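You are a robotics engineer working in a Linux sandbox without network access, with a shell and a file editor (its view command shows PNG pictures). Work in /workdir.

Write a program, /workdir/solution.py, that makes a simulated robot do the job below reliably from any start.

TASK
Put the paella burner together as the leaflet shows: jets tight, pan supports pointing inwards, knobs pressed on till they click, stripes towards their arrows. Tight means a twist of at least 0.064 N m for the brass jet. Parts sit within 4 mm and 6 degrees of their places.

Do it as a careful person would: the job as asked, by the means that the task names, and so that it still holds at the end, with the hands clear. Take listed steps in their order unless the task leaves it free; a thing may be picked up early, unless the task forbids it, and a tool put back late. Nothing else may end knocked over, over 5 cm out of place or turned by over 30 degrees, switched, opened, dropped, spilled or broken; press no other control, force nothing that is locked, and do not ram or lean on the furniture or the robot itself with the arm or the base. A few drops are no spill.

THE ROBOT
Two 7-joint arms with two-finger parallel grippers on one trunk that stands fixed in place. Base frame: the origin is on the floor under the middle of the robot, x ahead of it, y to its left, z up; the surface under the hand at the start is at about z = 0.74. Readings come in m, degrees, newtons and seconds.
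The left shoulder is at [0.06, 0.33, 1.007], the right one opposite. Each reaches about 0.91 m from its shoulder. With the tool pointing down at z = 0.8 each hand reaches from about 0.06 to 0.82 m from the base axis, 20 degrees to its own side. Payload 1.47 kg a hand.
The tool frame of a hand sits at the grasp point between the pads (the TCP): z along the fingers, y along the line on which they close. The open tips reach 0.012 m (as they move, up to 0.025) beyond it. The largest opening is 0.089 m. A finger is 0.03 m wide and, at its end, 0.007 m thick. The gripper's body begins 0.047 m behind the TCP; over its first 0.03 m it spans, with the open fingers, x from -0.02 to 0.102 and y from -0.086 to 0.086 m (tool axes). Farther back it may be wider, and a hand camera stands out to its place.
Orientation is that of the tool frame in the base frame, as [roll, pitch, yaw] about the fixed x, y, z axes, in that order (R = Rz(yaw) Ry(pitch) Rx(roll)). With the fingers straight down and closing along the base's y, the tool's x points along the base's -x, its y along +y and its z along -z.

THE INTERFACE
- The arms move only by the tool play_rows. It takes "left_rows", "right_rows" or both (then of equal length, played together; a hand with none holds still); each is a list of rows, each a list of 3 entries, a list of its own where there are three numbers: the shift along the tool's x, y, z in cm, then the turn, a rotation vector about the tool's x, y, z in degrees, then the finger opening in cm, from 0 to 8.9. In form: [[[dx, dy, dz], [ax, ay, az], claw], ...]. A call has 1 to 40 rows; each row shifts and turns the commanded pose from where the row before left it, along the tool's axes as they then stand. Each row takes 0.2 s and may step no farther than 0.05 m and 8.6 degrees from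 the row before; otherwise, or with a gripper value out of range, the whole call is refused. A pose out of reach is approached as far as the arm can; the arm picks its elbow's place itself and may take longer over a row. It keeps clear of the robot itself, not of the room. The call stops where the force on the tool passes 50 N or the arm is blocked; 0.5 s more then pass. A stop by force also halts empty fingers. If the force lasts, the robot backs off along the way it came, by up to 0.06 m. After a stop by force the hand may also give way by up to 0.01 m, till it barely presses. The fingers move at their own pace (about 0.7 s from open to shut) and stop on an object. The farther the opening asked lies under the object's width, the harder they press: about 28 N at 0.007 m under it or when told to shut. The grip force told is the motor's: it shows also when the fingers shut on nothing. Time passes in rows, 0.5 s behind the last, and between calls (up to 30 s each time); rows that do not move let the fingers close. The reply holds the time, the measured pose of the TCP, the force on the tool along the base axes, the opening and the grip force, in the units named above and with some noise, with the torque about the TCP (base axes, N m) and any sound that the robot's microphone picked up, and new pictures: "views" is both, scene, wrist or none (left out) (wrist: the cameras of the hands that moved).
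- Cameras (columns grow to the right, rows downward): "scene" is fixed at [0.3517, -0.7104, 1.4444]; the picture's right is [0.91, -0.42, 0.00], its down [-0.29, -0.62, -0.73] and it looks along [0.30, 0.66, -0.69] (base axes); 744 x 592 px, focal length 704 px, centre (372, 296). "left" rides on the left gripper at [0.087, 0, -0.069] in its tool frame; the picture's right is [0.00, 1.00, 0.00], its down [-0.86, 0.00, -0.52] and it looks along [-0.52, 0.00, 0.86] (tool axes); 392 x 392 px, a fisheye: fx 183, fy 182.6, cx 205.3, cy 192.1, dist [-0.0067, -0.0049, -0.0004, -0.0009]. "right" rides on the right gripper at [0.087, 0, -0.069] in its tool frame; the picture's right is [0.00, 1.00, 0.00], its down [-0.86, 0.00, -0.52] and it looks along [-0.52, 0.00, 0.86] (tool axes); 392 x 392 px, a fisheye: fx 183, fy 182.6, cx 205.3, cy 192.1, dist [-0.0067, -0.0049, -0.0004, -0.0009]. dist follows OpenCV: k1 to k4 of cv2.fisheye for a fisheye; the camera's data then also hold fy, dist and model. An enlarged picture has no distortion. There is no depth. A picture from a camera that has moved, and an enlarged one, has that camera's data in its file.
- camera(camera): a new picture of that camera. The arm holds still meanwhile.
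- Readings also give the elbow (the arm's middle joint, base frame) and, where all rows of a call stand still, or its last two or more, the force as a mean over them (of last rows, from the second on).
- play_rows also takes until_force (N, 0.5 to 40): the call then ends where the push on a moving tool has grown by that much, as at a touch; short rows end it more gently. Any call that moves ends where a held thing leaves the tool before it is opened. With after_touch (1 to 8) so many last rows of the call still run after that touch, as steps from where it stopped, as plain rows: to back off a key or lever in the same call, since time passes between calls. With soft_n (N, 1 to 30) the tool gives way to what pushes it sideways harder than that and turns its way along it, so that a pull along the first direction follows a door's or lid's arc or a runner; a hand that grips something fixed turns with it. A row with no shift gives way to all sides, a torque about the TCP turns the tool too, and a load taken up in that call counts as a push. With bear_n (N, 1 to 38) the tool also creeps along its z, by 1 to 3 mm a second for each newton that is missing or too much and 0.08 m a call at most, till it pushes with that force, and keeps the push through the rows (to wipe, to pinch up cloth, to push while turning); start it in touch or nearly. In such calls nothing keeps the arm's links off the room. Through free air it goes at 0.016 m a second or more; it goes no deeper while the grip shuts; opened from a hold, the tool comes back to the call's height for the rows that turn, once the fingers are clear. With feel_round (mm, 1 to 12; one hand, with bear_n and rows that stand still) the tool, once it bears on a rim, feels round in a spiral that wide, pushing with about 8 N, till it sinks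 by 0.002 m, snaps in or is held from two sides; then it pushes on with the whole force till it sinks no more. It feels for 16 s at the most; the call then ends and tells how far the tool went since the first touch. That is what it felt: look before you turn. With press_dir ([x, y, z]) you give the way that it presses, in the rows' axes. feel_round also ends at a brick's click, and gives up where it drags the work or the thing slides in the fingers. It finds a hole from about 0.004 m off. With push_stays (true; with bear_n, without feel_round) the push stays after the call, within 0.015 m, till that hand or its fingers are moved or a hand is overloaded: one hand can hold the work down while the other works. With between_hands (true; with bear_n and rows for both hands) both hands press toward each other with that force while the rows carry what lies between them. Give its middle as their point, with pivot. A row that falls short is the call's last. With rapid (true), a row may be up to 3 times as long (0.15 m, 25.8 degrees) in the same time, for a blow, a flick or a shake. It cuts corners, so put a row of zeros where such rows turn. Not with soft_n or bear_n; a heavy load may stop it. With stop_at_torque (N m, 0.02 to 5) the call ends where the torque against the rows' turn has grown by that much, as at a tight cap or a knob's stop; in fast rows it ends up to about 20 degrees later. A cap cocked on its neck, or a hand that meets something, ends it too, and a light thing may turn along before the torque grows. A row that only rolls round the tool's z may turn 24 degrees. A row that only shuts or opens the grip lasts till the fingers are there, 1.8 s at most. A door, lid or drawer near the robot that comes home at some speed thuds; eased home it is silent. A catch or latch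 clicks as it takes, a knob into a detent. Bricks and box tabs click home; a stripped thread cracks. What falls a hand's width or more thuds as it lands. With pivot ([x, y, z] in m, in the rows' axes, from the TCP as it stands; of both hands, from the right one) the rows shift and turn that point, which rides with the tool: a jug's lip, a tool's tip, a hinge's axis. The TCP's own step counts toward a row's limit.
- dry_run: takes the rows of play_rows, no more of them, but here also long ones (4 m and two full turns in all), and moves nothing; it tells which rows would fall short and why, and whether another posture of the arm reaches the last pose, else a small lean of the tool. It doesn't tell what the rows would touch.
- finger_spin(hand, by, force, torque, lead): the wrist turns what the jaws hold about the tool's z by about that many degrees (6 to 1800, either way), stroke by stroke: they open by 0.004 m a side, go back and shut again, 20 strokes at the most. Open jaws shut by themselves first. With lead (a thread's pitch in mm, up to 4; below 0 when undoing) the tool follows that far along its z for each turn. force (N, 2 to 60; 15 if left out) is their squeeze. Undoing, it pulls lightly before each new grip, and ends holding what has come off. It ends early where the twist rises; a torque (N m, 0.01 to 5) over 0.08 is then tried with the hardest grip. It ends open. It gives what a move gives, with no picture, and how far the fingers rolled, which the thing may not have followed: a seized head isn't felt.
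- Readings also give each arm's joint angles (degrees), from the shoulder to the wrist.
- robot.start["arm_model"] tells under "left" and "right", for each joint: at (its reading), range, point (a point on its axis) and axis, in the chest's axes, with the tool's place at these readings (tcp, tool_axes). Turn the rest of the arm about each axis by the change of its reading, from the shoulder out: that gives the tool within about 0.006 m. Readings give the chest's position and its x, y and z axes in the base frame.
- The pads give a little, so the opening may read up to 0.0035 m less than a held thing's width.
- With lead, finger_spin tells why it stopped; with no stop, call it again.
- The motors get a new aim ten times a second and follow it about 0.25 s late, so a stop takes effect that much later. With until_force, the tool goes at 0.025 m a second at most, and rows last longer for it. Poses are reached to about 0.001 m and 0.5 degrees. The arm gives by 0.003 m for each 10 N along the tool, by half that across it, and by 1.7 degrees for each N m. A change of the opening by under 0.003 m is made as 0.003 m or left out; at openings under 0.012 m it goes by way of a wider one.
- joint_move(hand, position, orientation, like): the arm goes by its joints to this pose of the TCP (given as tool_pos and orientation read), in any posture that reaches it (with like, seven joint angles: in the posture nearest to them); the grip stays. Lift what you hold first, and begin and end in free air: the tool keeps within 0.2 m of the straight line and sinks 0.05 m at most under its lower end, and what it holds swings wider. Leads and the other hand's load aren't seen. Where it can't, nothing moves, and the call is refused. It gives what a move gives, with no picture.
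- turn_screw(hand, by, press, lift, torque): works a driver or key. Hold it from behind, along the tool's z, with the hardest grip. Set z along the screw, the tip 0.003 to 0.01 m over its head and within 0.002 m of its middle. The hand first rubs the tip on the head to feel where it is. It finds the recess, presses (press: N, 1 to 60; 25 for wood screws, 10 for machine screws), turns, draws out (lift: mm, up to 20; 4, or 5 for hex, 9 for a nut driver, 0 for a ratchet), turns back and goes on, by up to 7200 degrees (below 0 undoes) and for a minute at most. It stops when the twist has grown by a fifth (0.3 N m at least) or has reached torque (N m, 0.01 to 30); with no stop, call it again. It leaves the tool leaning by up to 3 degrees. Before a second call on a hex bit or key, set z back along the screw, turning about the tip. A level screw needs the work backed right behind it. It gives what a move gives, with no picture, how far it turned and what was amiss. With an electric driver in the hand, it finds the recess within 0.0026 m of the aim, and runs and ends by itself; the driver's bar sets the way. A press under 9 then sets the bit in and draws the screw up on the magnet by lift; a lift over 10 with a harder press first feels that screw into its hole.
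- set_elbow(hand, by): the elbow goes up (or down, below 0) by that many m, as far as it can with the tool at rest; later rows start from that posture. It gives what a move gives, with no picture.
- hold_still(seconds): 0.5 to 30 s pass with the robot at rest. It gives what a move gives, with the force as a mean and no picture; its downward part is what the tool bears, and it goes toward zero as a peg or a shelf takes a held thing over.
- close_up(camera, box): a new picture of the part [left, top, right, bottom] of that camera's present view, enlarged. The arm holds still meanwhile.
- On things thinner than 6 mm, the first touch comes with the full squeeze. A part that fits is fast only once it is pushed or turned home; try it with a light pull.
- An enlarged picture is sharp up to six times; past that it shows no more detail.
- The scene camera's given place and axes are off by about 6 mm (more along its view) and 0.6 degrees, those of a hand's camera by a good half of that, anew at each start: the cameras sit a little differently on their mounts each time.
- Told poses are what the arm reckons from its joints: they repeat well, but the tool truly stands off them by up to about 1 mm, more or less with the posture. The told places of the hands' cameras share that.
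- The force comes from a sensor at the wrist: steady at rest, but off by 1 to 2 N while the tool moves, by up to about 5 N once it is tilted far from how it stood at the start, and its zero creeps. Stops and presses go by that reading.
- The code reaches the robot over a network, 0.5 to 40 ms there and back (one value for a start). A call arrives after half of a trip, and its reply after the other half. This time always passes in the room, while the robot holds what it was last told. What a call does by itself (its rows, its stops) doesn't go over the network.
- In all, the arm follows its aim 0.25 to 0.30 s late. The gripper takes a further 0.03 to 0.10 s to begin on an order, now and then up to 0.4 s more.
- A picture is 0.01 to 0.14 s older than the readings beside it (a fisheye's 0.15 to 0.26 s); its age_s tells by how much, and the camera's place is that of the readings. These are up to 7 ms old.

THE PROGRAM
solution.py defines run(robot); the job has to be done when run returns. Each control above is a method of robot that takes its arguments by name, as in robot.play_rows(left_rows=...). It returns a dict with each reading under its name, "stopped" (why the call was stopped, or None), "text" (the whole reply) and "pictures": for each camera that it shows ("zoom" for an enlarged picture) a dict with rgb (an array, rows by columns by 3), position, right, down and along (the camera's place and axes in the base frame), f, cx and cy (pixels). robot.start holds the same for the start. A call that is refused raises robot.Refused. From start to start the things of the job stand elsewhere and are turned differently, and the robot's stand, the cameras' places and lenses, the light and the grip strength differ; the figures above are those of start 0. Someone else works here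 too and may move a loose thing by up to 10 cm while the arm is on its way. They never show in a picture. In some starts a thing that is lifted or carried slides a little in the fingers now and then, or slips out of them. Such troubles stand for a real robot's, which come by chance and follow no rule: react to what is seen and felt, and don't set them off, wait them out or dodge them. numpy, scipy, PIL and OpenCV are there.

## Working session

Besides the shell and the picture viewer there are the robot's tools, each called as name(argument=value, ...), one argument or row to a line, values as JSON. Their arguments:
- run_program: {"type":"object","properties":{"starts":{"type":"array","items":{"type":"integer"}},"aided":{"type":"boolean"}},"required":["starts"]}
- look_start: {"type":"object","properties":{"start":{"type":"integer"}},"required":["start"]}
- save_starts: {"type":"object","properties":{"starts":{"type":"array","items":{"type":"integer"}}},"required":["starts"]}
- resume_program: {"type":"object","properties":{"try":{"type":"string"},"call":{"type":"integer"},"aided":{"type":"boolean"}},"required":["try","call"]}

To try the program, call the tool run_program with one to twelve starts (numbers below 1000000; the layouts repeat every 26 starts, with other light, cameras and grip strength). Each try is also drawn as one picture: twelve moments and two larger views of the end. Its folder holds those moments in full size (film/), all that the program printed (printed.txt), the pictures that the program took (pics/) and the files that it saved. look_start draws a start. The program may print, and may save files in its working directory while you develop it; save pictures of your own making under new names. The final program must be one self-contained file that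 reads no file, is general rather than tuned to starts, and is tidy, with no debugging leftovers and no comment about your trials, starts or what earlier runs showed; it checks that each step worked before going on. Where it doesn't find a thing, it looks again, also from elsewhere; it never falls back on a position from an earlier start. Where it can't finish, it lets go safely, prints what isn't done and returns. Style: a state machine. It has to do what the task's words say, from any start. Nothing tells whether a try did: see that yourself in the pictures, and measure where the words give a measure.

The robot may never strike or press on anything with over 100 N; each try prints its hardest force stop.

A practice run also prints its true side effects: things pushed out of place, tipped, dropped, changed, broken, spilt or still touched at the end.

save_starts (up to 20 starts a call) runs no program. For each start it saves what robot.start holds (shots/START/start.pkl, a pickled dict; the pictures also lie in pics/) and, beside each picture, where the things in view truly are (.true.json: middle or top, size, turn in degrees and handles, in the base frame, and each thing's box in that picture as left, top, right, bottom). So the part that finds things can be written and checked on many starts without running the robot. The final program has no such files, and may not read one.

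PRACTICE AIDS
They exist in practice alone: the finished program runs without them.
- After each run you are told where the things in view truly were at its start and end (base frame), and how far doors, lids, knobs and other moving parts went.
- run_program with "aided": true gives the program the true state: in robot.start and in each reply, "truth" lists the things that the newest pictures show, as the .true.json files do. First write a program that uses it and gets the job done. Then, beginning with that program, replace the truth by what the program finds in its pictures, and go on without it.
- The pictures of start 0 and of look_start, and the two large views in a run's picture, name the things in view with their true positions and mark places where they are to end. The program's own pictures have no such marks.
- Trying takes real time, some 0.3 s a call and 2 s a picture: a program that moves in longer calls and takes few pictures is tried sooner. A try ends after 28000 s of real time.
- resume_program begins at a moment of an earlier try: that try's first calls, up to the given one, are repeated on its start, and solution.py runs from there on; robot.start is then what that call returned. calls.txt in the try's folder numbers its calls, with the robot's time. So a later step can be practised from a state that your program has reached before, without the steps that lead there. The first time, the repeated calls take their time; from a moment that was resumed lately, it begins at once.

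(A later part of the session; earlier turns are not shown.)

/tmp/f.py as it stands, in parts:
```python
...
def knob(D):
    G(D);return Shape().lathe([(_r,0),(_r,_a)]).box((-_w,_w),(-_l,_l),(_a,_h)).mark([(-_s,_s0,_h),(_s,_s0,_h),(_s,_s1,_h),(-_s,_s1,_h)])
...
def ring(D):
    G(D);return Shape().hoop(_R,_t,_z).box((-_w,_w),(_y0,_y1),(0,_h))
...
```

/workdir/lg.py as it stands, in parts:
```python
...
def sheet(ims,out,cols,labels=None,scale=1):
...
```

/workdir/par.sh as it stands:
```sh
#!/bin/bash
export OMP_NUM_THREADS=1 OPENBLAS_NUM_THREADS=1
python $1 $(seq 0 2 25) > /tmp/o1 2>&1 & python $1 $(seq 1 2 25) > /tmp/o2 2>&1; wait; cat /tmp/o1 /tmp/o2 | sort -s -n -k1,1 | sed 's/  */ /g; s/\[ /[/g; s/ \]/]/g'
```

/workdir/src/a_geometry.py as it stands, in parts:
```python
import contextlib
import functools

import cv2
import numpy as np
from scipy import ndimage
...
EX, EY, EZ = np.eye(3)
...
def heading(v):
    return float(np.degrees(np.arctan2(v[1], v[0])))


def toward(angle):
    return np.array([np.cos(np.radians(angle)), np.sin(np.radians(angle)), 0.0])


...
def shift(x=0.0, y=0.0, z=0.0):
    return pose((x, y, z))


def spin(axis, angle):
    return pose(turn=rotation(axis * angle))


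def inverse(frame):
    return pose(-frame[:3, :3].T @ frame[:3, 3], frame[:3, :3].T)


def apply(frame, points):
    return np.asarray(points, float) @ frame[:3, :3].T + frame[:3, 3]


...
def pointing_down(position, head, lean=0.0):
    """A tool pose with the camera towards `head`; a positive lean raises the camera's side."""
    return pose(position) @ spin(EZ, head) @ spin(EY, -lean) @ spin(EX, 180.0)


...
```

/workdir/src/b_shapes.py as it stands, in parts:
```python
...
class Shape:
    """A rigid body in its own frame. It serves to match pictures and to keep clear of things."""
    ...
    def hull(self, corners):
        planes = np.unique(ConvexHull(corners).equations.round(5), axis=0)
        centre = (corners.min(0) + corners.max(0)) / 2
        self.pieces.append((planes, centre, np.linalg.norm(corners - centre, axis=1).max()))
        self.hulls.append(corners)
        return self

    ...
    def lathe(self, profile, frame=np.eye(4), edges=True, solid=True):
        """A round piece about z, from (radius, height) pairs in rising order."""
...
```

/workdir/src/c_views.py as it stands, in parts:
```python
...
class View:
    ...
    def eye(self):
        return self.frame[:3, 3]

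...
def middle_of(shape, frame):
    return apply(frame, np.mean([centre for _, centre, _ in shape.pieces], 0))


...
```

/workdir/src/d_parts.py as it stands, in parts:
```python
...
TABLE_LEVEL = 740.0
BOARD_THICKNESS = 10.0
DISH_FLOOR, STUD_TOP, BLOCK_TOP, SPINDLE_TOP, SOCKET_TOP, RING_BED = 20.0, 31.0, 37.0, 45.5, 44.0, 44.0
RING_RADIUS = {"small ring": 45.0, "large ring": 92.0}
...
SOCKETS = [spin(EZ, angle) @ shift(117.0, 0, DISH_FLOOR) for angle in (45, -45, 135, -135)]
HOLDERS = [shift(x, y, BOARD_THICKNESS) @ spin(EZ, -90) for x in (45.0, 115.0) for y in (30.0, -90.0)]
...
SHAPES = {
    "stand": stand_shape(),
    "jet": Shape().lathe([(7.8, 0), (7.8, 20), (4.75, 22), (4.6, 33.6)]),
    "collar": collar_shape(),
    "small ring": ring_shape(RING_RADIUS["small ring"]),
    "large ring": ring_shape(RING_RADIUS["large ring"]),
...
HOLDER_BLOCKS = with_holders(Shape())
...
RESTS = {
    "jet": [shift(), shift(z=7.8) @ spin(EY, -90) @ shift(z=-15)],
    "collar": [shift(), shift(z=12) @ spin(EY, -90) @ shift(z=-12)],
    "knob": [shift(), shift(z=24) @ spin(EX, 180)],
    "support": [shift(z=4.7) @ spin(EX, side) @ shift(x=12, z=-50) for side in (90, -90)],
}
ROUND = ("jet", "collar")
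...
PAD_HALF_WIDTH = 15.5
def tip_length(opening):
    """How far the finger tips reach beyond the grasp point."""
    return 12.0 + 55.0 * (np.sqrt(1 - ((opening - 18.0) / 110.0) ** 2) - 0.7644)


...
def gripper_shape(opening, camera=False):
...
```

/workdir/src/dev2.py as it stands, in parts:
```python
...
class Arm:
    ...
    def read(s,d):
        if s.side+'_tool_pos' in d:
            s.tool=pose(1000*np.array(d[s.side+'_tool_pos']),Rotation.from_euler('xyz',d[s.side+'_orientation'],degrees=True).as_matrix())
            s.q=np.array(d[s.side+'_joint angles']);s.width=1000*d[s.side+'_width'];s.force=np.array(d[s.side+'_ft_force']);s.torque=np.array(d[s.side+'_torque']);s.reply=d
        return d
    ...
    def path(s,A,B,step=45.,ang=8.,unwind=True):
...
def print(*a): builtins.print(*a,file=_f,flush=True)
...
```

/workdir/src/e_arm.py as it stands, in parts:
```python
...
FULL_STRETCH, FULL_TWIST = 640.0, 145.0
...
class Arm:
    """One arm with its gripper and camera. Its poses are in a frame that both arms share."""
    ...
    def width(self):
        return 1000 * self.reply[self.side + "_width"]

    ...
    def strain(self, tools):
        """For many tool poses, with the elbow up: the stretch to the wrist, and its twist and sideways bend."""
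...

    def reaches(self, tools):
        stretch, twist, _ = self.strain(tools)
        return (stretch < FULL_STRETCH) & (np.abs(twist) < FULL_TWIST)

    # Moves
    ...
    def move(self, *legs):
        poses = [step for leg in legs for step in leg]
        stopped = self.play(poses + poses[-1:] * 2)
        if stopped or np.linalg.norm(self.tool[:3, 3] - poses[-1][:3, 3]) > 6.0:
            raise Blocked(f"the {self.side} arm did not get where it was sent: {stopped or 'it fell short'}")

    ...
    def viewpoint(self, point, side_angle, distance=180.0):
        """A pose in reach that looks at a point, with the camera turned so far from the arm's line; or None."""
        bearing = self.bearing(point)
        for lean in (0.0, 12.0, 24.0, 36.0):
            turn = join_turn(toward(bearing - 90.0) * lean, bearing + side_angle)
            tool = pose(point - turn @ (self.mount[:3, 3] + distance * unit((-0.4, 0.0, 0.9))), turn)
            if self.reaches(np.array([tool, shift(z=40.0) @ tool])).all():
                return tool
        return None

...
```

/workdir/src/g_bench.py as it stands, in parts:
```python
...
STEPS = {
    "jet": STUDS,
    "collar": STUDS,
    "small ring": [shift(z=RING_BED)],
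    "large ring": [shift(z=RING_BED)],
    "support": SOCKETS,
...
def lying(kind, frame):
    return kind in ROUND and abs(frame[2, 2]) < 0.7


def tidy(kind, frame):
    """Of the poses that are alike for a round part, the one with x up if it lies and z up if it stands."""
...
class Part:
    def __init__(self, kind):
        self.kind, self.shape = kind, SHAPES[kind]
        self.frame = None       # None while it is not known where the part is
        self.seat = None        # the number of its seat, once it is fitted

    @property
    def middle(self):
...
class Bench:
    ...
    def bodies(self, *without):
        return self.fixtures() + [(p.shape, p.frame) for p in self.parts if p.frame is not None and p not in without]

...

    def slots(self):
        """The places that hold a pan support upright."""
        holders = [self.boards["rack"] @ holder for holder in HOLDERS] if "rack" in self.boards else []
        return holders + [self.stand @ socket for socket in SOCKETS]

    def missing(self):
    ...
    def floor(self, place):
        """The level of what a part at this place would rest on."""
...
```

```bash
cd /workdir && mv src/dev.py src/dev2.py old/ && cat > src/h_grasps.py <<'E'


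# ----------------------------------------------------------------------------------------------
# The ways to hold each part.
# ----------------------------------------------------------------------------------------------

FINGER_PLAY = 9.0       # how much wider than a part the fingers open to take it or to let it go
FLOOR_GAP = 1.5         # how far the finger tips stay above what a part lies on


class Grasp(NamedTuple):
    frame: np.ndarray   # the tool's pose in the part's frame
    width: float
    fitting: bool       # whether it is exact enough to fit the part with
    cost: float


def pinch(point, head, lean, width, rest=np.eye(4), fitting=False, cost=0.0):
    """The grasp of a resting part that comes down to a point: with the pads' middle or, leaning, with a corner."""
    edge = PAD_HALF_WIDTH * np.clip(lean / 40.0, -1, 1)
    rise = (PAD_HALF_WIDTH - abs(edge)) * np.sin(np.radians(abs(lean)))
    tool = pointing_down(point + rise * EZ, head, lean) @ shift(x=edge, z=-tip_length(width))
    return Grasp(inverse(rest) @ tool, width, fitting, cost)


def fan(point, head, leans, width, **traits):
    """Grasps at several leans either way, with the camera on either side."""
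    return [pinch(point, head + side, lean, width, **traits)
            for side in (0, 180) for lean in sorted({*leans, *(-lean for lean in leans)})]


def round_grasps(kind, width, length, tucks):
    """From above, across and end to end, and slantwise to stand the part up."""
    rest, is_collar = RESTS[kind][1], kind == "collar"
    along = lambda height: apply(rest, height * EZ) * EX + FLOOR_GAP * EZ
    grasps = [pinch((0, 0, 6), 0, lean, width, fitting=is_collar or lean == 0) for lean in (0, 15, -15, 30)]
    grasps += fan(along(12), 0, (0, 15, 30), width, rest=rest)
    grasps += [pinch(along(12 + end), head, 0, width, rest, cost=0.3) for end in (-15, 15) for head in (0, 180)]
    grasps += fan(along(length / 2), 90, (0, 15), length, rest=rest, cost=0.4)
    return grasps + [pinch(along(FLOOR_GAP + 2 * PAD_HALF_WIDTH * np.sin(np.radians(tuck))), 0, 90 - tuck, width,
                           rest, fitting=is_collar) for tuck in tucks]


def ring_grasps(radius):
    """By the block, or by the tube just to move the ring."""
    grasps = fan((-radius, 0, 3), 90, (0, 12, 24), 23.6, fitting=True)
    for angle in range(-135, 136, 45):
        grasps += fan(radius * toward(angle) + 3 * EZ, angle + 90, (0, 20), 18.0, cost=0.6)
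    return grasps


def support_grasps():
    """By the faces or end to end, and for one that lies flat across the post or slantwise to stand it up."""
    grasps = fan((-4, 0, 46), 0, (0, 15, 30, 42), 9.4, fitting=True)
    grasps += [Grasp(pointing_down((-24, 0, 70), head, lean) @ shift(z=12 - tip_length(63.2)), 63.2, True, 0.1)
               for head in (90, -90) for lean in (0, 15, -15, 30, -30, 42)]
    for rest in RESTS["support"]:
        flat = lambda x, z: apply(rest, (x, 0, z)) * (1, 1, 0) + FLOOR_GAP * EZ
        grasps += fan(flat(0, 38), 90, (0, 20), 15.4, rest=rest)
        grasps += [pinch(flat(-24, 67), heading(-rest[:3, 2]), 45, 63.2, rest, fitting=True, cost=0.3)]
    return grasps


def knob_grasps():
    """By the ridge, or by the rim just to move the knob."""
    grasps = fan((0, 0, 11), 0, (0, 15, 30), 9.6, fitting=True)
    return grasps + [pinch((0, 0, 2), head, lean, 30.0, cost=0.3) for head in range(0, 360, 20) for lean in (0, 15)]


GRASPS = {
    "jet": round_grasps("jet", 15.6, 33.6, tucks=(32,)),
    "collar": round_grasps("collar", 24.0, 24.0, tucks=(32, 42)),
    "small ring": ring_grasps(RING_RADIUS["small ring"]),
    "large ring": ring_grasps(RING_RADIUS["large ring"]),
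    "support": support_grasps(),
    "knob": knob_grasps(),
}
E
cat > src/i_planning.py <<'E'


# ----------------------------------------------------------------------------------------------
# Planning: which arm takes a part how, and where it sets it down on the way to its seat.
# ----------------------------------------------------------------------------------------------

def skin(hulls, spacing):
    """Points all over the surfaces of some convex pieces."""
    points = []
    for corners in hulls:
        for a, b, c in corners[ConvexHull(corners).simplices]:
            count = int(np.ceil(max(np.linalg.norm([b - a, c - a, c - b], axis=1)) / spacing * 2))
            points += [a + ((b - a) * i + (c - a) * j) / count for i in range(count + 1) for j in range(count + 1 - i)]
    points = np.vstack([*hulls, points])
    return points[np.unique((points / spacing).round(), axis=0, return_index=True)[1]]


@functools.lru_cache(maxsize=None)
def gripper_skin(width):
    """The fingers, and all the rest of the hand, as they come down on a part of this width."""
    hulls = gripper_shape(width + FINGER_PLAY, camera=True).hulls
    wrist = Shape().lathe([(45, -300), (45, -150)]).hulls
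    return skin([h for h in hulls if h[:, 2].max() > 0], 5.0), skin([h for h in hulls if h[:, 2].max() <= 0] + wrist, 14.0)


@functools.lru_cache(maxsize=None)
def part_skin(kind):
    return skin(SHAPES[kind].hulls, 5.0)


class Terrain:
    """The heights of some bodies over the table, in cells of a millimetre."""

    CORNER, SIZE = np.array([280, -760]), np.array([840, 1640])

    def __init__(self, bodies):
        self.layers = {0: np.full(self.SIZE, TABLE_LEVEL, np.float32)}
        for shape, frame in bodies:
            frame = shift(*-self.CORNER) @ frame
            for (planes, _, _), corners in zip(shape.pieces, shape.hulls):
                self.add(planes @ inverse(frame), apply(frame, corners))

    def add(self, planes, corners):
        low, high = (np.clip(end[:2], 0, self.SIZE).astype(int) for end in (corners.min(0), corners.max(0) + 2))
        cells = self.layers[0][low[0]:high[0], low[1]:high[1]]
        if cells.size:
            outline = cv2.convexHull(((corners[:, :2] - low)[:, ::-1] * 16).astype(np.int32))
            inside = cv2.fillConvexPoly(np.zeros(cells.shape, np.uint8), outline, 1, shift=4) > 0
            x, y = np.ogrid[low[0]:high[0], low[1]:high[1]]
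            top = np.min([-(a * x + b * y + d) / c for a, b, c, d in planes if c > 0.2], 0)
            cells[inside] = np.maximum(cells, np.minimum(top, corners[:, 2].max()))[inside]

    def depth(self, frames, points, margin=0):
        """For many poses of some points, how far they sink into what is within `margin` of them sideways."""
        if margin not in self.layers:
            self.layers[margin] = cv2.dilate(self.layers[0], cv2.getStructuringElement(cv2.MORPH_ELLIPSE, (2 * margin + 1,) * 2))
        depths = [np.zeros(0)]
        for first in range(0, len(frames), 500):
            x, y, z = (frames[first:first + 500, :3] @ np.c_[points, np.ones(len(points))].T).transpose(1, 0, 2)
            row, column = ((v - c + 0.5).astype(int).clip(0, s - 1) for v, c, s in zip((x, y), self.CORNER, self.SIZE))
            depths.append((self.layers[margin][row, column] - z).max(1))
        return np.concatenate(depths)

    def crowding(self, tools, width):
        """The cost of coming down to each tool pose: infinite where the hand would hit something."""
        (fingers, hand), costs = gripper_skin(width), np.zeros(len(tools))
        for cost, (near_fingers, near_hand, above_hand) in ((np.inf, (2, 4, 1)), (0.6, (4, 8, 4)), (0.2, (8, 16, 8))):
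            free = np.flatnonzero(costs == 0)
            costs[free[self.depth(tools[free], fingers, near_fingers) > 0.5]] = cost
            free = np.flatnonzero(costs == 0)
            costs[free[self.depth(tools[free], hand, near_hand) > -above_hand]] = cost
        return costs


def alike(kind, frame):
    """All the poses that are one and the same for a part."""
    if lying(kind, frame):
        return [frame] + [frame @ shift(z=24.0) @ spin(EX, 180.0)] * (kind == "collar")
    return [frame @ spin(EZ, angle) for angle in range(0, 360, 15 if kind in ROUND else 360)]


class Move(NamedTuple):
    """One part taken by one arm from `source` to `target`."""
    cost: float
    part: Part
    arm: Arm
    grasp: Grasp
    source: np.ndarray
    target: np.ndarray
    last: bool          # whether the target is the goal, and no stop on the way


class Planner:
    """Finds the cheapest chain of picks for one part, on the bench as it is but for the `ignored` parts."""

    def __init__(self, bench, arms, part, ignored=()):
        self.bench, self.arms, self.part, self.kind = bench, arms, part, part.kind
        self.terrain = Terrain(bench.bodies(part, *ignored))
        self.loose = Terrain([(p.shape, p.frame) for p in bench.loose() if p is not part and p not in ignored])
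        self.grasps = list(GRASPS[part.kind])

    def uncovered(self, frames, margin=0, slack=5.0):
        """Where the part would have no loose part over it or in its way."""
        return self.loose.depth(np.array(frames), part_skin(self.kind), margin) < slack

    def stops(self):
        """The poses in which the part can be set down for a while, with the cost of each."""
        bench, stops = self.bench, []
        if self.kind == "support":
            early = bench.next_seat()[0] not in ("support", "knob")
            turns = [(slot, turn) for slot in bench.holders() for turn in (0, 180)]
            turns += [(bench.seat("support", n), turn) for n in bench.vacant("support") for turn in (180, 0)[:2 - early]]
            frames = [slot @ spin(EZ, turn) for slot, turn in turns]
            stops += [(frame, 0.1) for frame, free in zip(frames, self.uncovered(frames, 3)) if free]
        spots = [board @ shift(x, y, BOARD_THICKNESS) for board in bench.boards.values()
                 for x in np.arange(-120, 121, 40) for y in np.arange(-100, 101, 40)]
        spots += [bench.stand @ shift(x, y, DISH_FLOOR) for x in range(-90, 91, 30) for y in range(-90, 91, 30)
                  if np.hypot(x, y) < 105 and self.kind in ("jet", "collar", "knob")]
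        for rest in RESTS.get(self.kind, [shift()]):
            turns = [0] if self.kind in ROUND and not lying(self.kind, rest) else range(0, 360, 30)
            frames = np.array([spot @ spin(EZ, turn) @ rest for spot in spots for turn in turns])
            cost = {"support": 3.0}.get(self.kind, 0.0)
            stops += [(frame, cost) for frame in frames[self.terrain.depth(frames, part_skin(self.kind), 8) < 1.0]]
        return stops

    def costs(self, frames):
        """The cost of each arm and grasp at each of some poses of the part, and the pose alike that gives it."""
        groups = [alike(self.kind, frame) for frame in frames]
        flat, ends = np.array([frame for group in groups for frame in group]), np.cumsum([len(g) for g in groups])
        table = np.zeros((len(flat), len(self.arms), len(self.grasps)))
        for n, grasp in enumerate(self.grasps):
            tools = flat @ grasp.frame
            table[:, :, n] = np.stack([arm.effort(tools) for arm in self.arms], 1) + grasp.cost / 2
            some = np.isfinite(table[:, :, n]).any(1)
            table[some, :, n] += self.terrain.crowding(tools[some], grasp.width)[:, None]
        parts = np.split(table, ends[:-1])
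        return np.array([part.min(0) for part in parts]), lambda place, *way: groups[place][parts[place][:, *way].argmin()]

    def route(self, goals, fitting, held=None):
        """The first move towards the cheapest of some (pose, cost) goals, or None. `held` is (arm, grasp)."""
        if not goals or not (held or self.uncovered([self.part.frame])[0]):
            return None
        if held:
            self.grasps = [held[1], *GRASPS[self.kind]]
            start, source = np.full((len(self.arms), len(self.grasps)), np.inf), lambda *_: self.part.frame
            start[self.arms.index(held[0]), 0] = 0.0
        else:
            (start,), source = self.costs([self.part.frame])
            for way in self.part.failed:
                start[way] += 3.0
        if np.isinf(start).all():
            return None
        ends, end_pose = self.costs([frame for frame, _ in goals])
        ends += np.array([cost for _, cost in goals])[:, None, None]
        ends[:, :, [fitting and not grasp.fitting for grasp in self.grasps]] = np.inf
        onward = direct = ends.min(0)
        stops = self.stops() if (start + direct).min() > 1.5 and np.isfinite(direct).any() else []
        if stops:
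            table, stop_pose = self.costs([frame for frame, _ in stops])
            retake = table + np.array([1.0 + cost for _, cost in stops])[:, None, None]
            retake[:, :, :bool(held)] = np.inf
            for _ in range(4):
                by_stop = table + (retake + onward).min((1, 2))[:, None, None]
                onward = np.minimum(direct, by_stop.min(0))
        way = np.unravel_index((start + onward).argmin(), start.shape)
        if np.isinf(start[way] + onward[way]):
            return None
        last = direct[way] <= onward[way]
        target = end_pose(ends[:, *way].argmin(), *way) if last else stop_pose(by_stop[:, *way].argmin(), *way)
        return Move(start[way] + onward[way], self.part, self.arms[way[0]], self.grasps[way[1]], source(0, *way), target, last)

    def to_seat(self, number, held=None):
        seat = self.bench.seat(self.kind, number)
        return self.route([(seat, 0.0)] if self.uncovered([seat], 2)[0] else [], True, held)

    def aside(self, places, held=None):
        """The first move that takes the part well away from some places."""
        def apart(frame):
            points = apply(frame, SHAPES[self.kind].corners[::8])
            return min(np.linalg.norm((points - place)[:, :2], axis=1).min() for place in places)
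        goals = [(frame, cost + 60.0 / apart(frame)) for frame, cost in self.stops() if apart(frame) > 60.0]
        return self.route(goals, False, held)


def next_move(bench, arms):
    """The move that best serves the next seat: of a part for it, or else of one that is in its way. Or None."""
    kind, number = bench.next_seat()
    parts = [part for part in bench.loose() if part.kind == kind]
    moves = [move for move in (Planner(bench, arms, part).to_seat(number) for part in parts) if move]
    if moves:
        return min(moves, key=lambda move: move.cost)
    for count in (1, 2, 3):
        for part in parts:
            places = [part.middle, middle_of(part.shape, bench.seat(kind, number))]
            apart = lambda other: min(np.linalg.norm((other.middle - place)[:2]) for place in places)
            near = [p for p in sorted(bench.loose(), key=apart) if p is not part and apart(p) < 190.0][:5]
            for blockers in itertools.combinations(near, count):
                freed = Planner(bench, arms, part, blockers).to_seat(number)
                asides = (Planner(bench, arms, blocker).aside(places) for blocker in blockers) if freed else ()
                moves += [move._replace(cost=move.cost + freed.cost) for move in asides if move]
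        if moves:
            return min(moves, key=lambda move: move.cost)
    return None
E
python - <<'E'
import re
p='/workdir/src/a_geometry.py';s=open(p).read()
s=s.replace("import functools\n","import functools\nimport itertools\nfrom typing import NamedTuple\n");open(p,'w').write(s)
p='/workdir/src/e_arm.py';s=open(p).read()
s=s.replace('''    def reaches(self, tools):
        stretch, twist, _ = self.strain(tools)
        return (stretch < FULL_STRETCH) & (np.abs(twist) < FULL_TWIST)
''','''    def effort(self, tools):
        """For many tool poses, how awkward each is for the arm: infinite where it cannot work there."""
        efforts = np.full(len(tools), np.inf)
        lean = np.degrees(np.arccos(-tools[:, 2, 2].clip(-1, 1)))
        fair = (lean < 66.0) & (np.abs(tools[:, 2, 1]) < 0.45) & (self.sign * tools[:, 1, 3] > -220.0)
        stretch, twist, bend = self.strain(tools[fair])
        stretch = np.maximum(stretch, self.strain(shift(z=60.0) @ tools[fair])[0])
        effort = 0.4 * ((lean[fair] / 60) ** 2 + (twist / FULL_TWIST) ** 4 + (bend / 60) ** 2
                        + ((stretch - 500) / (FULL_STRETCH - 500)) ** 6)
        within = (np.abs(stretch - 480) < FULL_STRETCH - 480) & (np.abs(twist) < FULL_TWIST) & (bend < 70.0)
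        efforts[fair] = np.where(within, effort, np.inf)
        return efforts
''').replace("self.reaches(np.array([tool, shift(z=40.0) @ tool])).all()","np.isfinite(self.effort(tool[None])[0])")
open(p,'w').write(s)
p='/workdir/src/g_bench.py';s=open(p).read()
s=s.replace('''once it is fitted
''','''once it is fitted
        self.failed = []        # the (arm, grasp) numbers that did not take it from where it is
''')
s=s.replace('''    def slots(self):
        """The places that hold a pan support upright."""
        holders = [self.boards["rack"] @ holder for holder in HOLDERS] if "rack" in self.boards else []
        return holders + [self.stand @ socket for socket in SOCKETS]
''','''    def vacant(self, kind):
        taken = [part.seat for part in self.parts if part.kind == kind]
        return [number for number in range(len(STEPS[kind])) if number not in taken]

    def next_seat(self):
        """The first seat that is still to be filled, as (kind, number); or None."""
        return next(((kind, number) for kind in STEPS for number in self.vacant(kind)), None)

    def holders(self):
        return [self.boards["rack"] @ holder for holder in HOLDERS] if "rack" in self.boards else []

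    def slots(self):
        """The places that hold a pan support upright."""
        return self.holders() + [self.stand @ socket for socket in SOCKETS]

    def loose(self):
        return [part for part in self.parts if part.frame is not None and part.seat is None]
''')
open(p,'w').write(s)
E
cat > /tmp/p1.py <<'E'
import sys; sys.path.insert(0,'/workdir')
from off import *
class R:
    start=pickle.load(open('/workdir/shots/0/start.pkl','rb'))
def load(s):
    st,(boards,leaf),parts=pickle.load(open(f'/workdir/v/bench{s}.pkl','rb'))
    b=Bench();b.stand=st;b.boards=boards;b.leaflet=None if leaf is None else Shape().hull(leaf)
    for p,(k,f) in zip(b.parts,parts): p.frame=f
    return b
arms=[Arm(R,'left'),Arm(R,'right')]
if __name__=='__main__':
  for s in map(int,sys.argv[1:]):
    b=load(s);o=f'{s}';t0=time.time();n=0;tm=0
    while b.next_seat() and n<45:
        k,num=b.next_seat();t1=time.time();m=next_move(b,arms);n+=1;tm=max(tm,time.time()-t1)
        if not m:
            o+=f' STUCK:{k}';p=[p for p in b.loose() if p.kind==k][0];p.seat=num;p.frame=b.seat(k,num);continue
        fit=m.last and m.part.kind==k and np.allclose(m.target[:3,3],b.seat(k,num)[:3,3])
        gi=[i for i,g in enumerate(GRASPS[m.part.kind]) if g is m.grasp][0]
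        o+=f" {m.part.kind[:2]}{m.arm.side[0].upper()}{gi}"+(f"!{m.cost:.1f}" if fit else '*' if m.part.kind!=k else '')
        m.part.frame=tidy(m.part.kind,m.target)
        if fit: m.part.seat=num
    print(o,f'n{n} {time.time()-t0:.0f}s/{tm:.0f}',flush=True)
E
python --version; time python /tmp/p1.py 25
```

```text
Python 3.13.15
25 jeR7 jeR24 jeR0!0.0 jeR7 jeR24 jeR0!0.0 coL2!0.2 coL2!0.2 laL44* smL7!0.1 laL44 laL7!0.6 suR4!0.2 suR3!0.1 suR10!0.1 suR10!0.0 knR2!0.0 knR1!0.1 n18 17s/3
real	0m17.754s
user	0m17.270s
sys	0m0.580s
```

```bash
cd /workdir && time ./par.sh /tmp/p1.py | cut -c1-250
```

```text
0 jeR24 jeR0!0.0 jeR24 jeR0!0.0 coL25!1.5 STUCK:collar smL1!0.3 laL38 laR2!0.6 suR5!0.5 suR15!0.2 suR10!0.2 suR10!0.1 knR2!0.0 knR1!0.1 n15 14s/3
1 jeR6 jeL24 jeL0!0.3 suR15* jeR3 jeR0!0.0 coL1!0.1 coL0!0.2 smL44 smR3!0.2 laL8!0.7 suL23!0.8 suR17!0.4 suR2!0.5 suR15!0.3 knR2!0.1 knR6!0.7 n17 14s/3
2 jeR24 jeL0!0.0 jeR6 jeL24 jeL0!0.0 coL0!0.0 coL0!0.0 smL7!0.8 laL7!0.7 suR3 suL21!0.3 suR17!0.5 suL24!1.1 suR17!0.7 knR3!0.2 knR2!0.2 n16 14s/3
3 jeL24 jeL0!0.0 jeR10 jeL24 jeL0!0.0 coL2!0.1 coL2!0.4 smL7!0.1 laL7!0.6 suL4!0.3 suR15!0.3 suL24!0.7 suR10!0.0 knR2!0.0 knR2!0.1 n15 10s/2
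4 jeR0!0.0 jeR12 jeL24 jeL0!0.0 coL0!0.1 coL2!0.2 smL7!0.1 laL7!0.7 suR5!0.5 suR15!0.2 suR10!0.2 suR10!0.1 knR2!0.0 knR2!0.0 n14 8s/1
5 jeR10 jeL24 jeL0!0.0 jeR19 jeL24 jeL0!0.0 coL2!0.1 coL24!0.5 smL5!0.4 laL6!0.8 suR5!0.5 suR15!0.2 suR10!0.1 suR10!0.1 knR2!0.0 knR6!0.8 n16 11s/2
6 suR15* jeR7 jeL24 jeL0!0.0 jeR7 jeL24 jeL0!0.0 coL0!0.0 coL0!0.2 smL1!0.4 laL6!0.8 suL3!0.1 suR15!0.3 suL8!0.6 suR10!0.0 knR2!0.0 knR1!0.1 n17 14s/3
7 jeR6 jeR24 jeR0!0.2 STUCK:jet coL1!0.1 coL0!0.3 smL0!0.6 laL7!0.7 suR6!0.9 suR17!0.4 suR2!0.4 suR15!0.3 knR2!0.0 knR2!0.0 n14 11s/4
8 jeR20 jeL24 jeL0!0.0 suR2* jeR12 jeL24 jeR0!0.0 coL2!0.1 coL6 coL24!0.7 smL38 smL7!0.0 laL1!0.8 suL11!0.4 suR15!0.2 suR3!0.2 suR10!0.1 knR2!0.0 knR1!0.3 n19 15s/3
9 jeR6 jeL24 jeL0!0.0 suR4* jeR5 jeL24 jeL0!0.0 coL0!0.0 coL5 coL24!1.0 laL9* smL1!0.2 laL7!0.7 suL23!0.4 suR19!0.8 suL24!1.2 suR17!0.7 knR3!0.1 knR19 knL2!0.0 n20 19s/2
10 jeR24 jeL0!0.0 jeR11 jeL24 jeL0!0.0 coL0!0.0 coL24!1.7 smL2!0.2 laL3!0.8 suR3 suL21!0.3 suR17!0.6 suL24!1.1 suR17!0.6 knR3!0.1 knR36 knR2!0.0 n17 19s/3
11 jeR24 jeR0!0.3 jeR24 jeR0!0.0 coL1!0.2 coL24!1.5 smL0!0.7 laL7!0.8 suR6!1.0 suR17!0.4 suR0!1.1 suR15!0.3 knR2!0.2 knR2!0.3 n14 10s/2
12 jeR5 jeL24 jeL0!0.0 suR3* jeR16 jeL24 jeL0!0.0 coL2!0.1 coL5 coL24!1.3 smL38 smL7!0.0 laL7!0.6 suL21!0.2 suR17!0.3 suR10 suL10!0.0 suR10!0.1 knR2!0.0 knR6!0.3 n20 17s/2
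13 jeL24 jeL0!0.0 suR3* jeR24 jeL0!0.0 coL2!0.1 coL4 coL24!0.9 smL7!0.7 laL7!0.7 suL3!0.2 suR15!0.2 suR10!0.4 suR10!0.1 knR2!0.1 knR1!0.1 n16 13s/3
14 jeR24 jeL0!0.0 jeR19 jeL24 jeL0!0.0 coL0!0.0 coL0!0.0 smL3!0.4 laL8!0.8 suR3 suL21!0.2 suR17!0.4 suR11 suL10!0.0 suR17!0.6 knR3!0.1 knR2!0.0 n17 16s/3
15 jeR6 jeL24 jeL0!0.0 jeR17 jeL24 jeL0!0.0 coL2!0.1 coL5 coR24!1.0 smL7!0.3 laL7!0.7 suR6!0.8 suR15!0.3 suR10!0.5 suR10!0.1 knR2!0.0 knR2!0.0 n17 13s/2
16 jeL24 jeL0!0.0 jeR24 jeL0!0.0 coL0!0.0 coL18 coL24!1.1 smL7!0.7 laL7!0.7 suR4 suL23!0.4 suR19!0.7 suL24!1.2 suR17!0.8 knL3!0.1 knR2!0.2 n16 15s/3
17 jeR11 jeL24 jeL0!0.0 suR17* jeR7 jeL24 jeL0!0.0 coL25!1.3 coL5 coL24!1.0 smL7!0.7 laL7!0.7 suL21!0.6 suR17!0.5 suR10 suL10!0.1 suR11!0.1 knR2!0.1 knL3!0.1 n19 16s/2
18 jeL24 jeL0!0.1 suR3* suR10* jeR17 jeL24 jeL0!0.0 coL0!0.1 coL0!0.2 smL2!0.3 STUCK:large ring suL23!0.4 suR17!0.5 suR23!0.3 suR15!0.4 knR2!0.1 knR2!0.0 n17 22s/8
19 jeR24 jeL0!0.0 jeR11 jeL24 jeL0!0.0 coL0!0.0 coL10 coL24!1.0 smL7!0.1 laL2!0.7 suL4!0.4 suR17!0.3 suL24!0.7 suR10!0.1 knL1!0.1 knR2!0.1 n16 12s/2
20 jeR24 jeL0!0.1 jeR11 jeL24 jeL0!0.0 coL0!0.1 coL24!1.6 smL17 smL7!0.2 laL7!0.7 suR3 suL23!0.4 suR17!0.6 suR11 suL10!0.2 suR15!0.4 knR2!0.1 knR2!0.1 n18 17s/3
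21 suR3* jeR16 jeL24 jeL0!0.0 STUCK:jet coL0!0.0 coL5 coL24!1.1 smL5!0.3 laL3!0.9 suL21!0.2 suR17!0.3 suR10 suL10!0.0 suR15!0.3 knR2!0.0 knR2!0.1 n17 18s/3
22 suR3* jeR16 jeR24 jeR0!0.0 suR15* jeR11 jeL24 jeL0!0.0 coL2!0.3 coL2!0.4 laL26* smL7!0.1 laL7!0.6 suL21!0.2 suR15!0.2 suR10!0.1 suR10!0.1 knR2!0.0 knR6!0.4 n19 18s/5
23 jeL24 jeL0!0.0 jeR1 jeL0!0.0 coL0!0.0 coL2!0.3 smL7!0.7 laL7!0.7 suR6!0.9 suR17!0.3 suL19!1.3 suR10!0.1 knR2!0.1 knR1!0.2 n14 9s/2
24 jeR11 jeL24 jeL0!0.0 suL17* jeR15 jeL24 jeL0!0.0 coL2!0.1 coL9 coR24!1.0 smL7!0.7 laL1!0.4 suL10!0.5 suR15!0.2 suR3!0.5 suR10!0.1 knR2!0.0 knL2!0.1 n18 13s/2
25 jeR7 jeR24 jeR0!0.0 jeR7 jeR24 jeR0!0.0 coL2!0.2 coL2!0.2 laL44* smL7!0.1 laL44 laL7!0.6 suR4!0.2 suR3!0.1 suR10!0.1 suR10!0.0 knR2!0.0 knR1!0.1 n18 13s/2
real	3m21.505s
user	6m9.694s
sys	0m1.411s
```

```bash
cd /workdir && cat > /tmp/d1.py <<'E'
import sys; sys.path.insert(0,'/tmp')
from p1 import *
ims=[];L=[1,6,7,8,9,12,13,17,18,21,22,24]
for s in L:
    b=load(s);B=inverse(b.boards['rack']);k=1.3;im=np.full((330,390,3),255,np.uint8)
    px=lambda P:(np.c_[(P[:,0]+90)*k,(110-P[:,1])*k]).round().astype(np.int32)
    cv2.polylines(im,[cv2.convexHull(px(SHAPES['board'].corners))],True,(150,150,0))
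    for sh,f,c in [(HOLDER_BLOCKS,b.boards['rack'],(170,170,170))]+[(p.shape,p.frame,{'jet':(200,150,0),'knob':(200,0,0)}.get(p.kind,(60,60,60))) for p in b.parts]:
        for h in sh.hulls: cv2.fillConvexPoly(im,cv2.convexHull(px(apply(B@f,h))),c)
    ims.append(im)
sheet(ims,'/workdir/v/a.png',4,[str(s) for s in L],1)
E
python /tmp/d1.py
```

```text
(no output)
```

View /workdir/v/a.png

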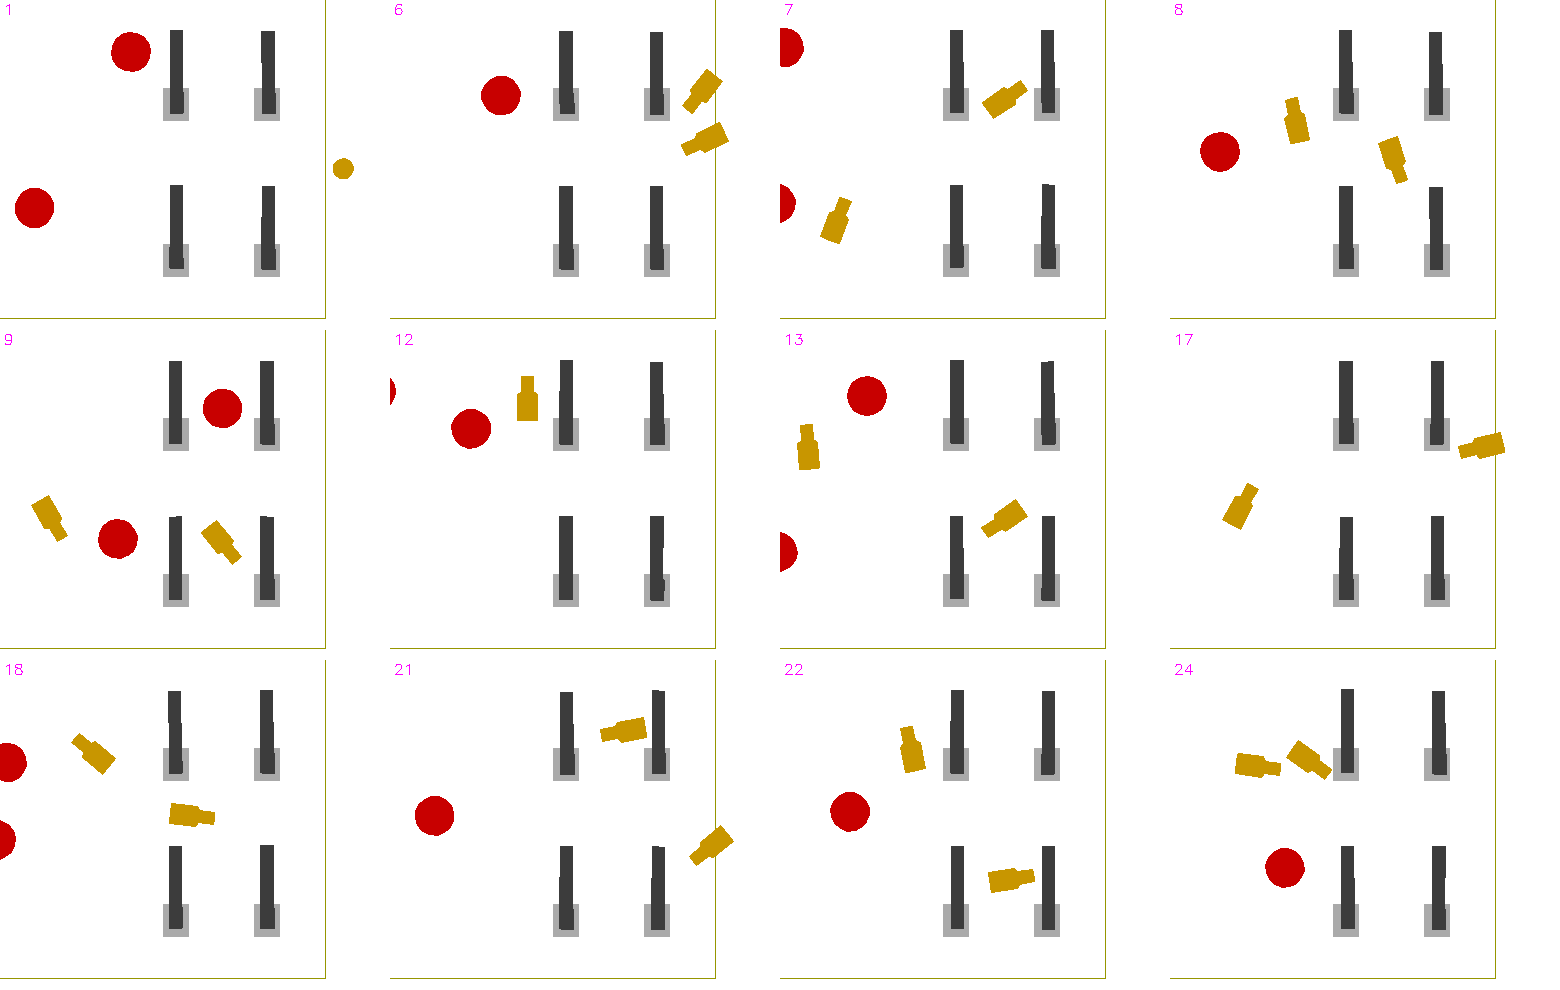

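```bash
cd /workdir && python - <<'E'
p='/workdir/src/h_grasps.py';s=open(p).read()
a=s.index("def round_grasps");b=s.index("def ring_grasps")
s=s[:a]+'''def round_grasps(kind, width, length, tucks):
    """From above, slantwise to stand the part up, and across or end to end to move it as it lies."""
    rest, is_collar = RESTS[kind][1], kind == "collar"

    def under(height, aside=0.0, gap=FLOOR_GAP):
        return np.array([apply(rest, height * EZ)[0], aside, gap])

    grasps = [pinch((0, 0, 6), 0, lean, width, fitting=is_collar or lean == 0) for lean in (0, 15, -15, 30)]
    grasps += [pinch(under(FLOOR_GAP + 2 * PAD_HALF_WIDTH * np.sin(np.radians(tuck))), 0, 90 - tuck, width, rest,
                     fitting=is_collar) for tuck in tucks]
    grasps += fan(under(12), 0, (0, 15, 30), width, rest=rest)
    grasps += fan(under(12), 0, (45,), width, rest=rest, cost=0.3)
    for end in (-14, -7, 0, 7, 12):
        grasps += fan(under(12 + end, gap=width / 2 - 3.0), 0, (0, 8), width, rest=rest, cost=0.4)
    for aside in (-9, 0, 9):
        grasps += fan(under(length / 2, aside, width / 2 - 3.0), 90, (0, 12), length, rest=rest, cost=0.6)
    return grasps + fan(under(length / 2), 90, (30,), length, rest=rest, cost=0.8)


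'''+s[b:]
open(p,'w').write(s)

p='/workdir/src/i_planning.py';s=open(p).read()
a=s.index("class Planner");
s=s[:a]+'''class Planner:
    """Finds the cheapest chain of picks for one part, on the bench as it is but for the `ignored` parts."""

    def __init__(self, bench, arms, part, ignored=()):
        self.bench, self.arms, self.part, self.kind = bench, arms, part, part.kind
        self.terrain = Terrain(bench.bodies(part, *ignored))
        self.loose = Terrain([(p.shape, p.frame) for p in bench.loose() if p is not part and p not in ignored])

    def uncovered(self, frame, margin=0):
        """Whether the part would have no loose part over it or in its way."""
        return self.loose.depth(frame[None], part_skin(self.kind), margin)[0] < 5.0

    def stops(self):
        """The poses in which the part can be set down for a while, with the cost of each."""
        bench, stops = self.bench, []
        if self.kind == "support":
            turns = (0, 180) if bench.next_seat()[0] == "support" else (180,)
            frames = [bench.seat("support", n) @ spin(EZ, turn) for n in bench.vacant("support") for turn in turns]
            stops += [(frame, 0.1) for frame in frames if self.uncovered(frame, 3)]
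        spots = [board @ shift(x, y, BOARD_THICKNESS) for board in bench.boards.values()
                 for x in range(-135, 136, 45) for y in range(-110, 111, 44)]
        spots += [bench.stand @ shift(x, y, DISH_FLOOR) for x in range(-90, 91, 30) for y in range(-90, 91, 30)
                  if np.hypot(x, y) < 105 and self.kind in ("jet", "collar", "knob")]
        for rest in RESTS.get(self.kind, [shift()]):
            turns = [0] if self.kind in ROUND and not lying(self.kind, rest) else range(0, 360, 30)
            frames = np.array([spot @ spin(EZ, turn) @ rest for spot in spots for turn in turns])
            frames = frames[self.terrain.depth(frames, part_skin(self.kind), 6) < 1.0]
            stops += [(frame, 3.0 * (self.kind == "support")) for frame in frames if self.steady(frame)]
        return stops

    def steady(self, frame):
        """Whether enough of what is under the part holds it up."""
        middle = middle_of(SHAPES[self.kind], frame)
        level = self.bench.floor(middle)
        feet = [middle + RING_RADIUS.get(self.kind, 20.0) * toward(angle) for angle in range(0, 360, 45)]
        return sum(self.bench.floor(foot) >= level for foot in feet) >= (6 if self.kind in RING_RADIUS else 8)

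    def costs(self, frames, grasps):
        """The cost of each arm and grasp at each of some poses, and a look-up of the pose alike that gives it."""
        groups = [alike(self.kind, frame) for frame in frames]
        flat = np.array([frame for group in groups for frame in group])
        table = np.zeros((len(flat), len(self.arms), len(grasps)))
        for n, grasp in enumerate(grasps):
            tools = flat @ grasp.frame
            table[:, :, n] = np.stack([arm.effort(tools) for arm in self.arms], 1) + grasp.cost / 2
            some = np.isfinite(table[:, :, n]).any(1)
            table[some, :, n] += self.terrain.crowding(tools[some], grasp.width)[:, None]
        tables = np.split(table, np.cumsum([len(group) for group in groups])[:-1])
        return np.array([t.min(0) for t in tables]), lambda place, a, g: groups[place][tables[place][:, a, g].argmin()]

    def openings(self):
        """The best few ways to take the part from where it is, as (cost, arm, grasp, pose of the part)."""
        if not self.uncovered(self.part.frame):
            return []
        grasps = [grasp for grasp in GRASPS[self.kind] if not any(grasp is failed for failed in self.part.failed)]
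        (costs,), source = self.costs([self.part.frame], grasps)
        ways = [(costs[a, g], self.arms[a], grasps[g], source(0, a, g)) for a, g in np.argwhere(np.isfinite(costs))]
        ways.sort(key=lambda way: way[0])
        return ways[:10] + [way for way in ways[10:] if way[2].fitting or way[2].cost == 0]

    def route(self, ways, goals, fitting):
        """The first move, in one of the ways to take the part, towards the cheapest (pose, cost) goal; or None."""
        if not ways or not goals:
            return None
        usual = [grasp for grasp in GRASPS[self.kind] if grasp.fitting or grasp.cost < 0.3]
        grasps = usual + [way[2] for way in ways if not any(way[2] is grasp for grasp in usual)]
        indices = [(self.arms.index(arm), [g is grasp for g in grasps].index(True)) for _, arm, grasp, _ in ways]
        ends, end_pose = self.costs([frame for frame, _ in goals], grasps)
        ends += np.array([cost for _, cost in goals])[:, None, None]
        ends[:, :, [fitting and not grasp.fitting for grasp in grasps]] = np.inf
        onward = direct = ends.min(0)
        roundabout = np.isfinite(direct).any() and min(way[0] + direct[i] for way, i in zip(ways, indices)) > 1.2
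        stops = self.stops() if roundabout else []
        if stops:
            table, stop_pose = self.costs([frame for frame, _ in stops], grasps)
            retake = table[:, :, :len(usual)] + np.array([1.0 + cost for _, cost in stops])[:, None, None]
            for _ in range(4):
                by_stop = table + (retake + onward[:, :len(usual)]).min((1, 2))[:, None, None]
                onward = np.minimum(direct, by_stop.min(0))
        (cost, arm, grasp, source), (a, g) = min(zip(ways, indices), key=lambda pair: pair[0][0] + onward[pair[1]])
        if np.isinf(onward[a, g]):
            return None
        last = direct[a, g] <= onward[a, g]
        target = end_pose(ends[:, a, g].argmin(), a, g) if last else stop_pose(by_stop[:, a, g].argmin(), a, g)
        return Move(cost + onward[a, g], self.part, arm, grasp, source, target, last and fitting)

    def to_seat(self, number, ways=None):
        seat = self.bench.seat(self.kind, number)
        return self.route(ways or self.openings(), [(seat, 0.0)] * self.uncovered(seat, 2).item(), True)

    def aside(self, places, ways=None):
        """The first move that takes the part well away from some places."""
        ways, goals = ways or self.openings(), []
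        for frame, cost in self.stops() if ways else ():
            points = apply(frame, SHAPES[self.kind].corners[::8])
            apart = min([300.0, *(np.linalg.norm((points - place)[:, :2], axis=1).min() for place in places)])
            goals += [(frame, cost + 60.0 / apart)] if apart > 60.0 else []
        return self.route(ways, goals, False)


'''+s[s.index("def next_move"):]
s=s.replace("    last: bool          # whether the target is the goal, and no stop on the way","    fits: bool          # whether the target is the part's seat, and no stop on the way")
open(p,'w').write(s)
p='/workdir/src/g_bench.py';s=open(p).read()
s=s.replace("# the (arm, grasp) numbers that did not take it from where it is","# the grasps that did not take it from where it is");open(p,'w').write(s)
p='/workdir/src/h_grasps.py';s=open(p).read()
s=s.replace("18.0, cost=0.6)","18.0, cost=0.25)").replace("30.0, cost=0.3) for head in range(0, 360, 20)","30.0, cost=0.25) for head in range(0, 360, 20)");open(p,'w').write(s)
E
sed -i 's/fit=m.last and.*/fit=m.fits/' /tmp/p1.py; time ./par.sh /tmp/p1.py | grep -E "\*|STUCK|rror|line" | sed -E 's/ kn[LR][0-9]+![0-9.]+//g' | cut -c1-250
```

```text
0 jeR7 jeR4 jeR0!0.0 jeR4 jeR0!0.0 coL5!1.5 STUCK:collar smL1!0.3 laL38 laL7!0.6 suR5!0.5 suR15!0.2 suR10!0.2 suR10!0.1 n16 19s/3
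1 jeR6 jeL4 jeL0!0.3 suR15* jeR3 jeR0!0.0 coL1!0.1 coL0!0.2 smL44 smL8!0.2 laL8!0.7 suL23!0.8 suR17!0.4 suR2!0.5 suR15!0.3 n17 19s/4
6 suR15* jeR39 jeL4 jeL0!0.0 jeR8 jeL4 jeL0!0.0 coL0!0.0 coL0!0.2 smL1!0.4 laL6!0.8 suL3!0.1 suR15!0.3 suL8!0.6 suR10!0.0 n17 22s/6
7 jeR8 jeR4 jeR0!0.2 STUCK:jet coL1!0.1 coL0!0.3 smL0!0.6 laL7!0.7 suR6!0.9 suR17!0.4 suR2!0.4 suR15!0.3 n14 17s/7
8 jeR51 jeL4 jeL0!0.0 suR2* jeR13 jeL4 jeR0!0.0 coL2!0.1 coL8 coL4!0.7 smL44 smL7!0.0 laL1!0.8 suL11!0.4 suR15!0.2 suR3!0.2 suR10!0.1 n19 22s/6
9 jeR7 jeL4 jeL0!0.0 suR4* jeR19 jeL4 jeL0!0.0 coL0!0.0 coL7 coL4!1.0 suR4* suR4* suR4* suR4* suR4* suR4* suR4* suR4* suR4* suR4* suR4* suR4* suR4* suR4* suR4* suR4* suR4* suR4* suR4* suR4* suR4* suR4* suR4* suR4* suR4* suR4* suR4* suR4* suR4* suR4* 
13 jeL4 jeL0!0.0 suR3* jeR4 jeL0!0.0 coL2!0.1 coL11 coL4!1.2 smL7!0.7 laL7!0.7 suL3!0.2 suR15!0.2 suR10!0.4 suR10!0.1 n16 17s/5
17 jeR12 jeL4 jeL0!0.0 suR17* jeR8 jeL4 jeL0!0.0 coL5!1.3 coL12 coL4!0.9 smL7!0.7 laL7!0.7 suL21!0.6 suR17!0.5 suR10 suL10!0.1 suR11!0.1 n19 23s/4
18 jeL4 jeL0!0.1 jeR63 jeL4 jeL0!0.0 coL0!0.1 coL0!0.2 smL2!0.3 STUCK:large ring suR3 suL23!0.4 suR17!0.5 suR11 suL10!0.1 suR15!0.4 n17 22s/4
21 suR15* jeR44 jeL4 jeL0!0.0 STUCK:jet coL0!0.0 coL7 coR4!0.9 smL5!0.3 laL3!0.9 suL4!0.2 suR17!0.3 suR10 suL10!0.0 suR15!0.3 n17 22s/4
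22 jeR50 jeL4 jeR0!0.0 jeR29 jeL4 jeR0!0.0 coL2!0.2 coL2!0.2 laL26* smL0!0.9 laL7!0.7 suR5!0.5 suR15!0.2 suR10!0.1 suR15!0.2 n17 14s/2
25 jeR8 jeR4 jeL0!0.0 jeR39 jeR4 jeL0!0.0 coL2!0.2 coL2!0.2 laL32* smL7!0.1 laR6!0.9 suR4!0.2 suR3!0.1 suR10!0.1 suR10!0.0 n17 13s/2
real	4m49.471s
user	8m45.612s
sys	0m3.870s
```

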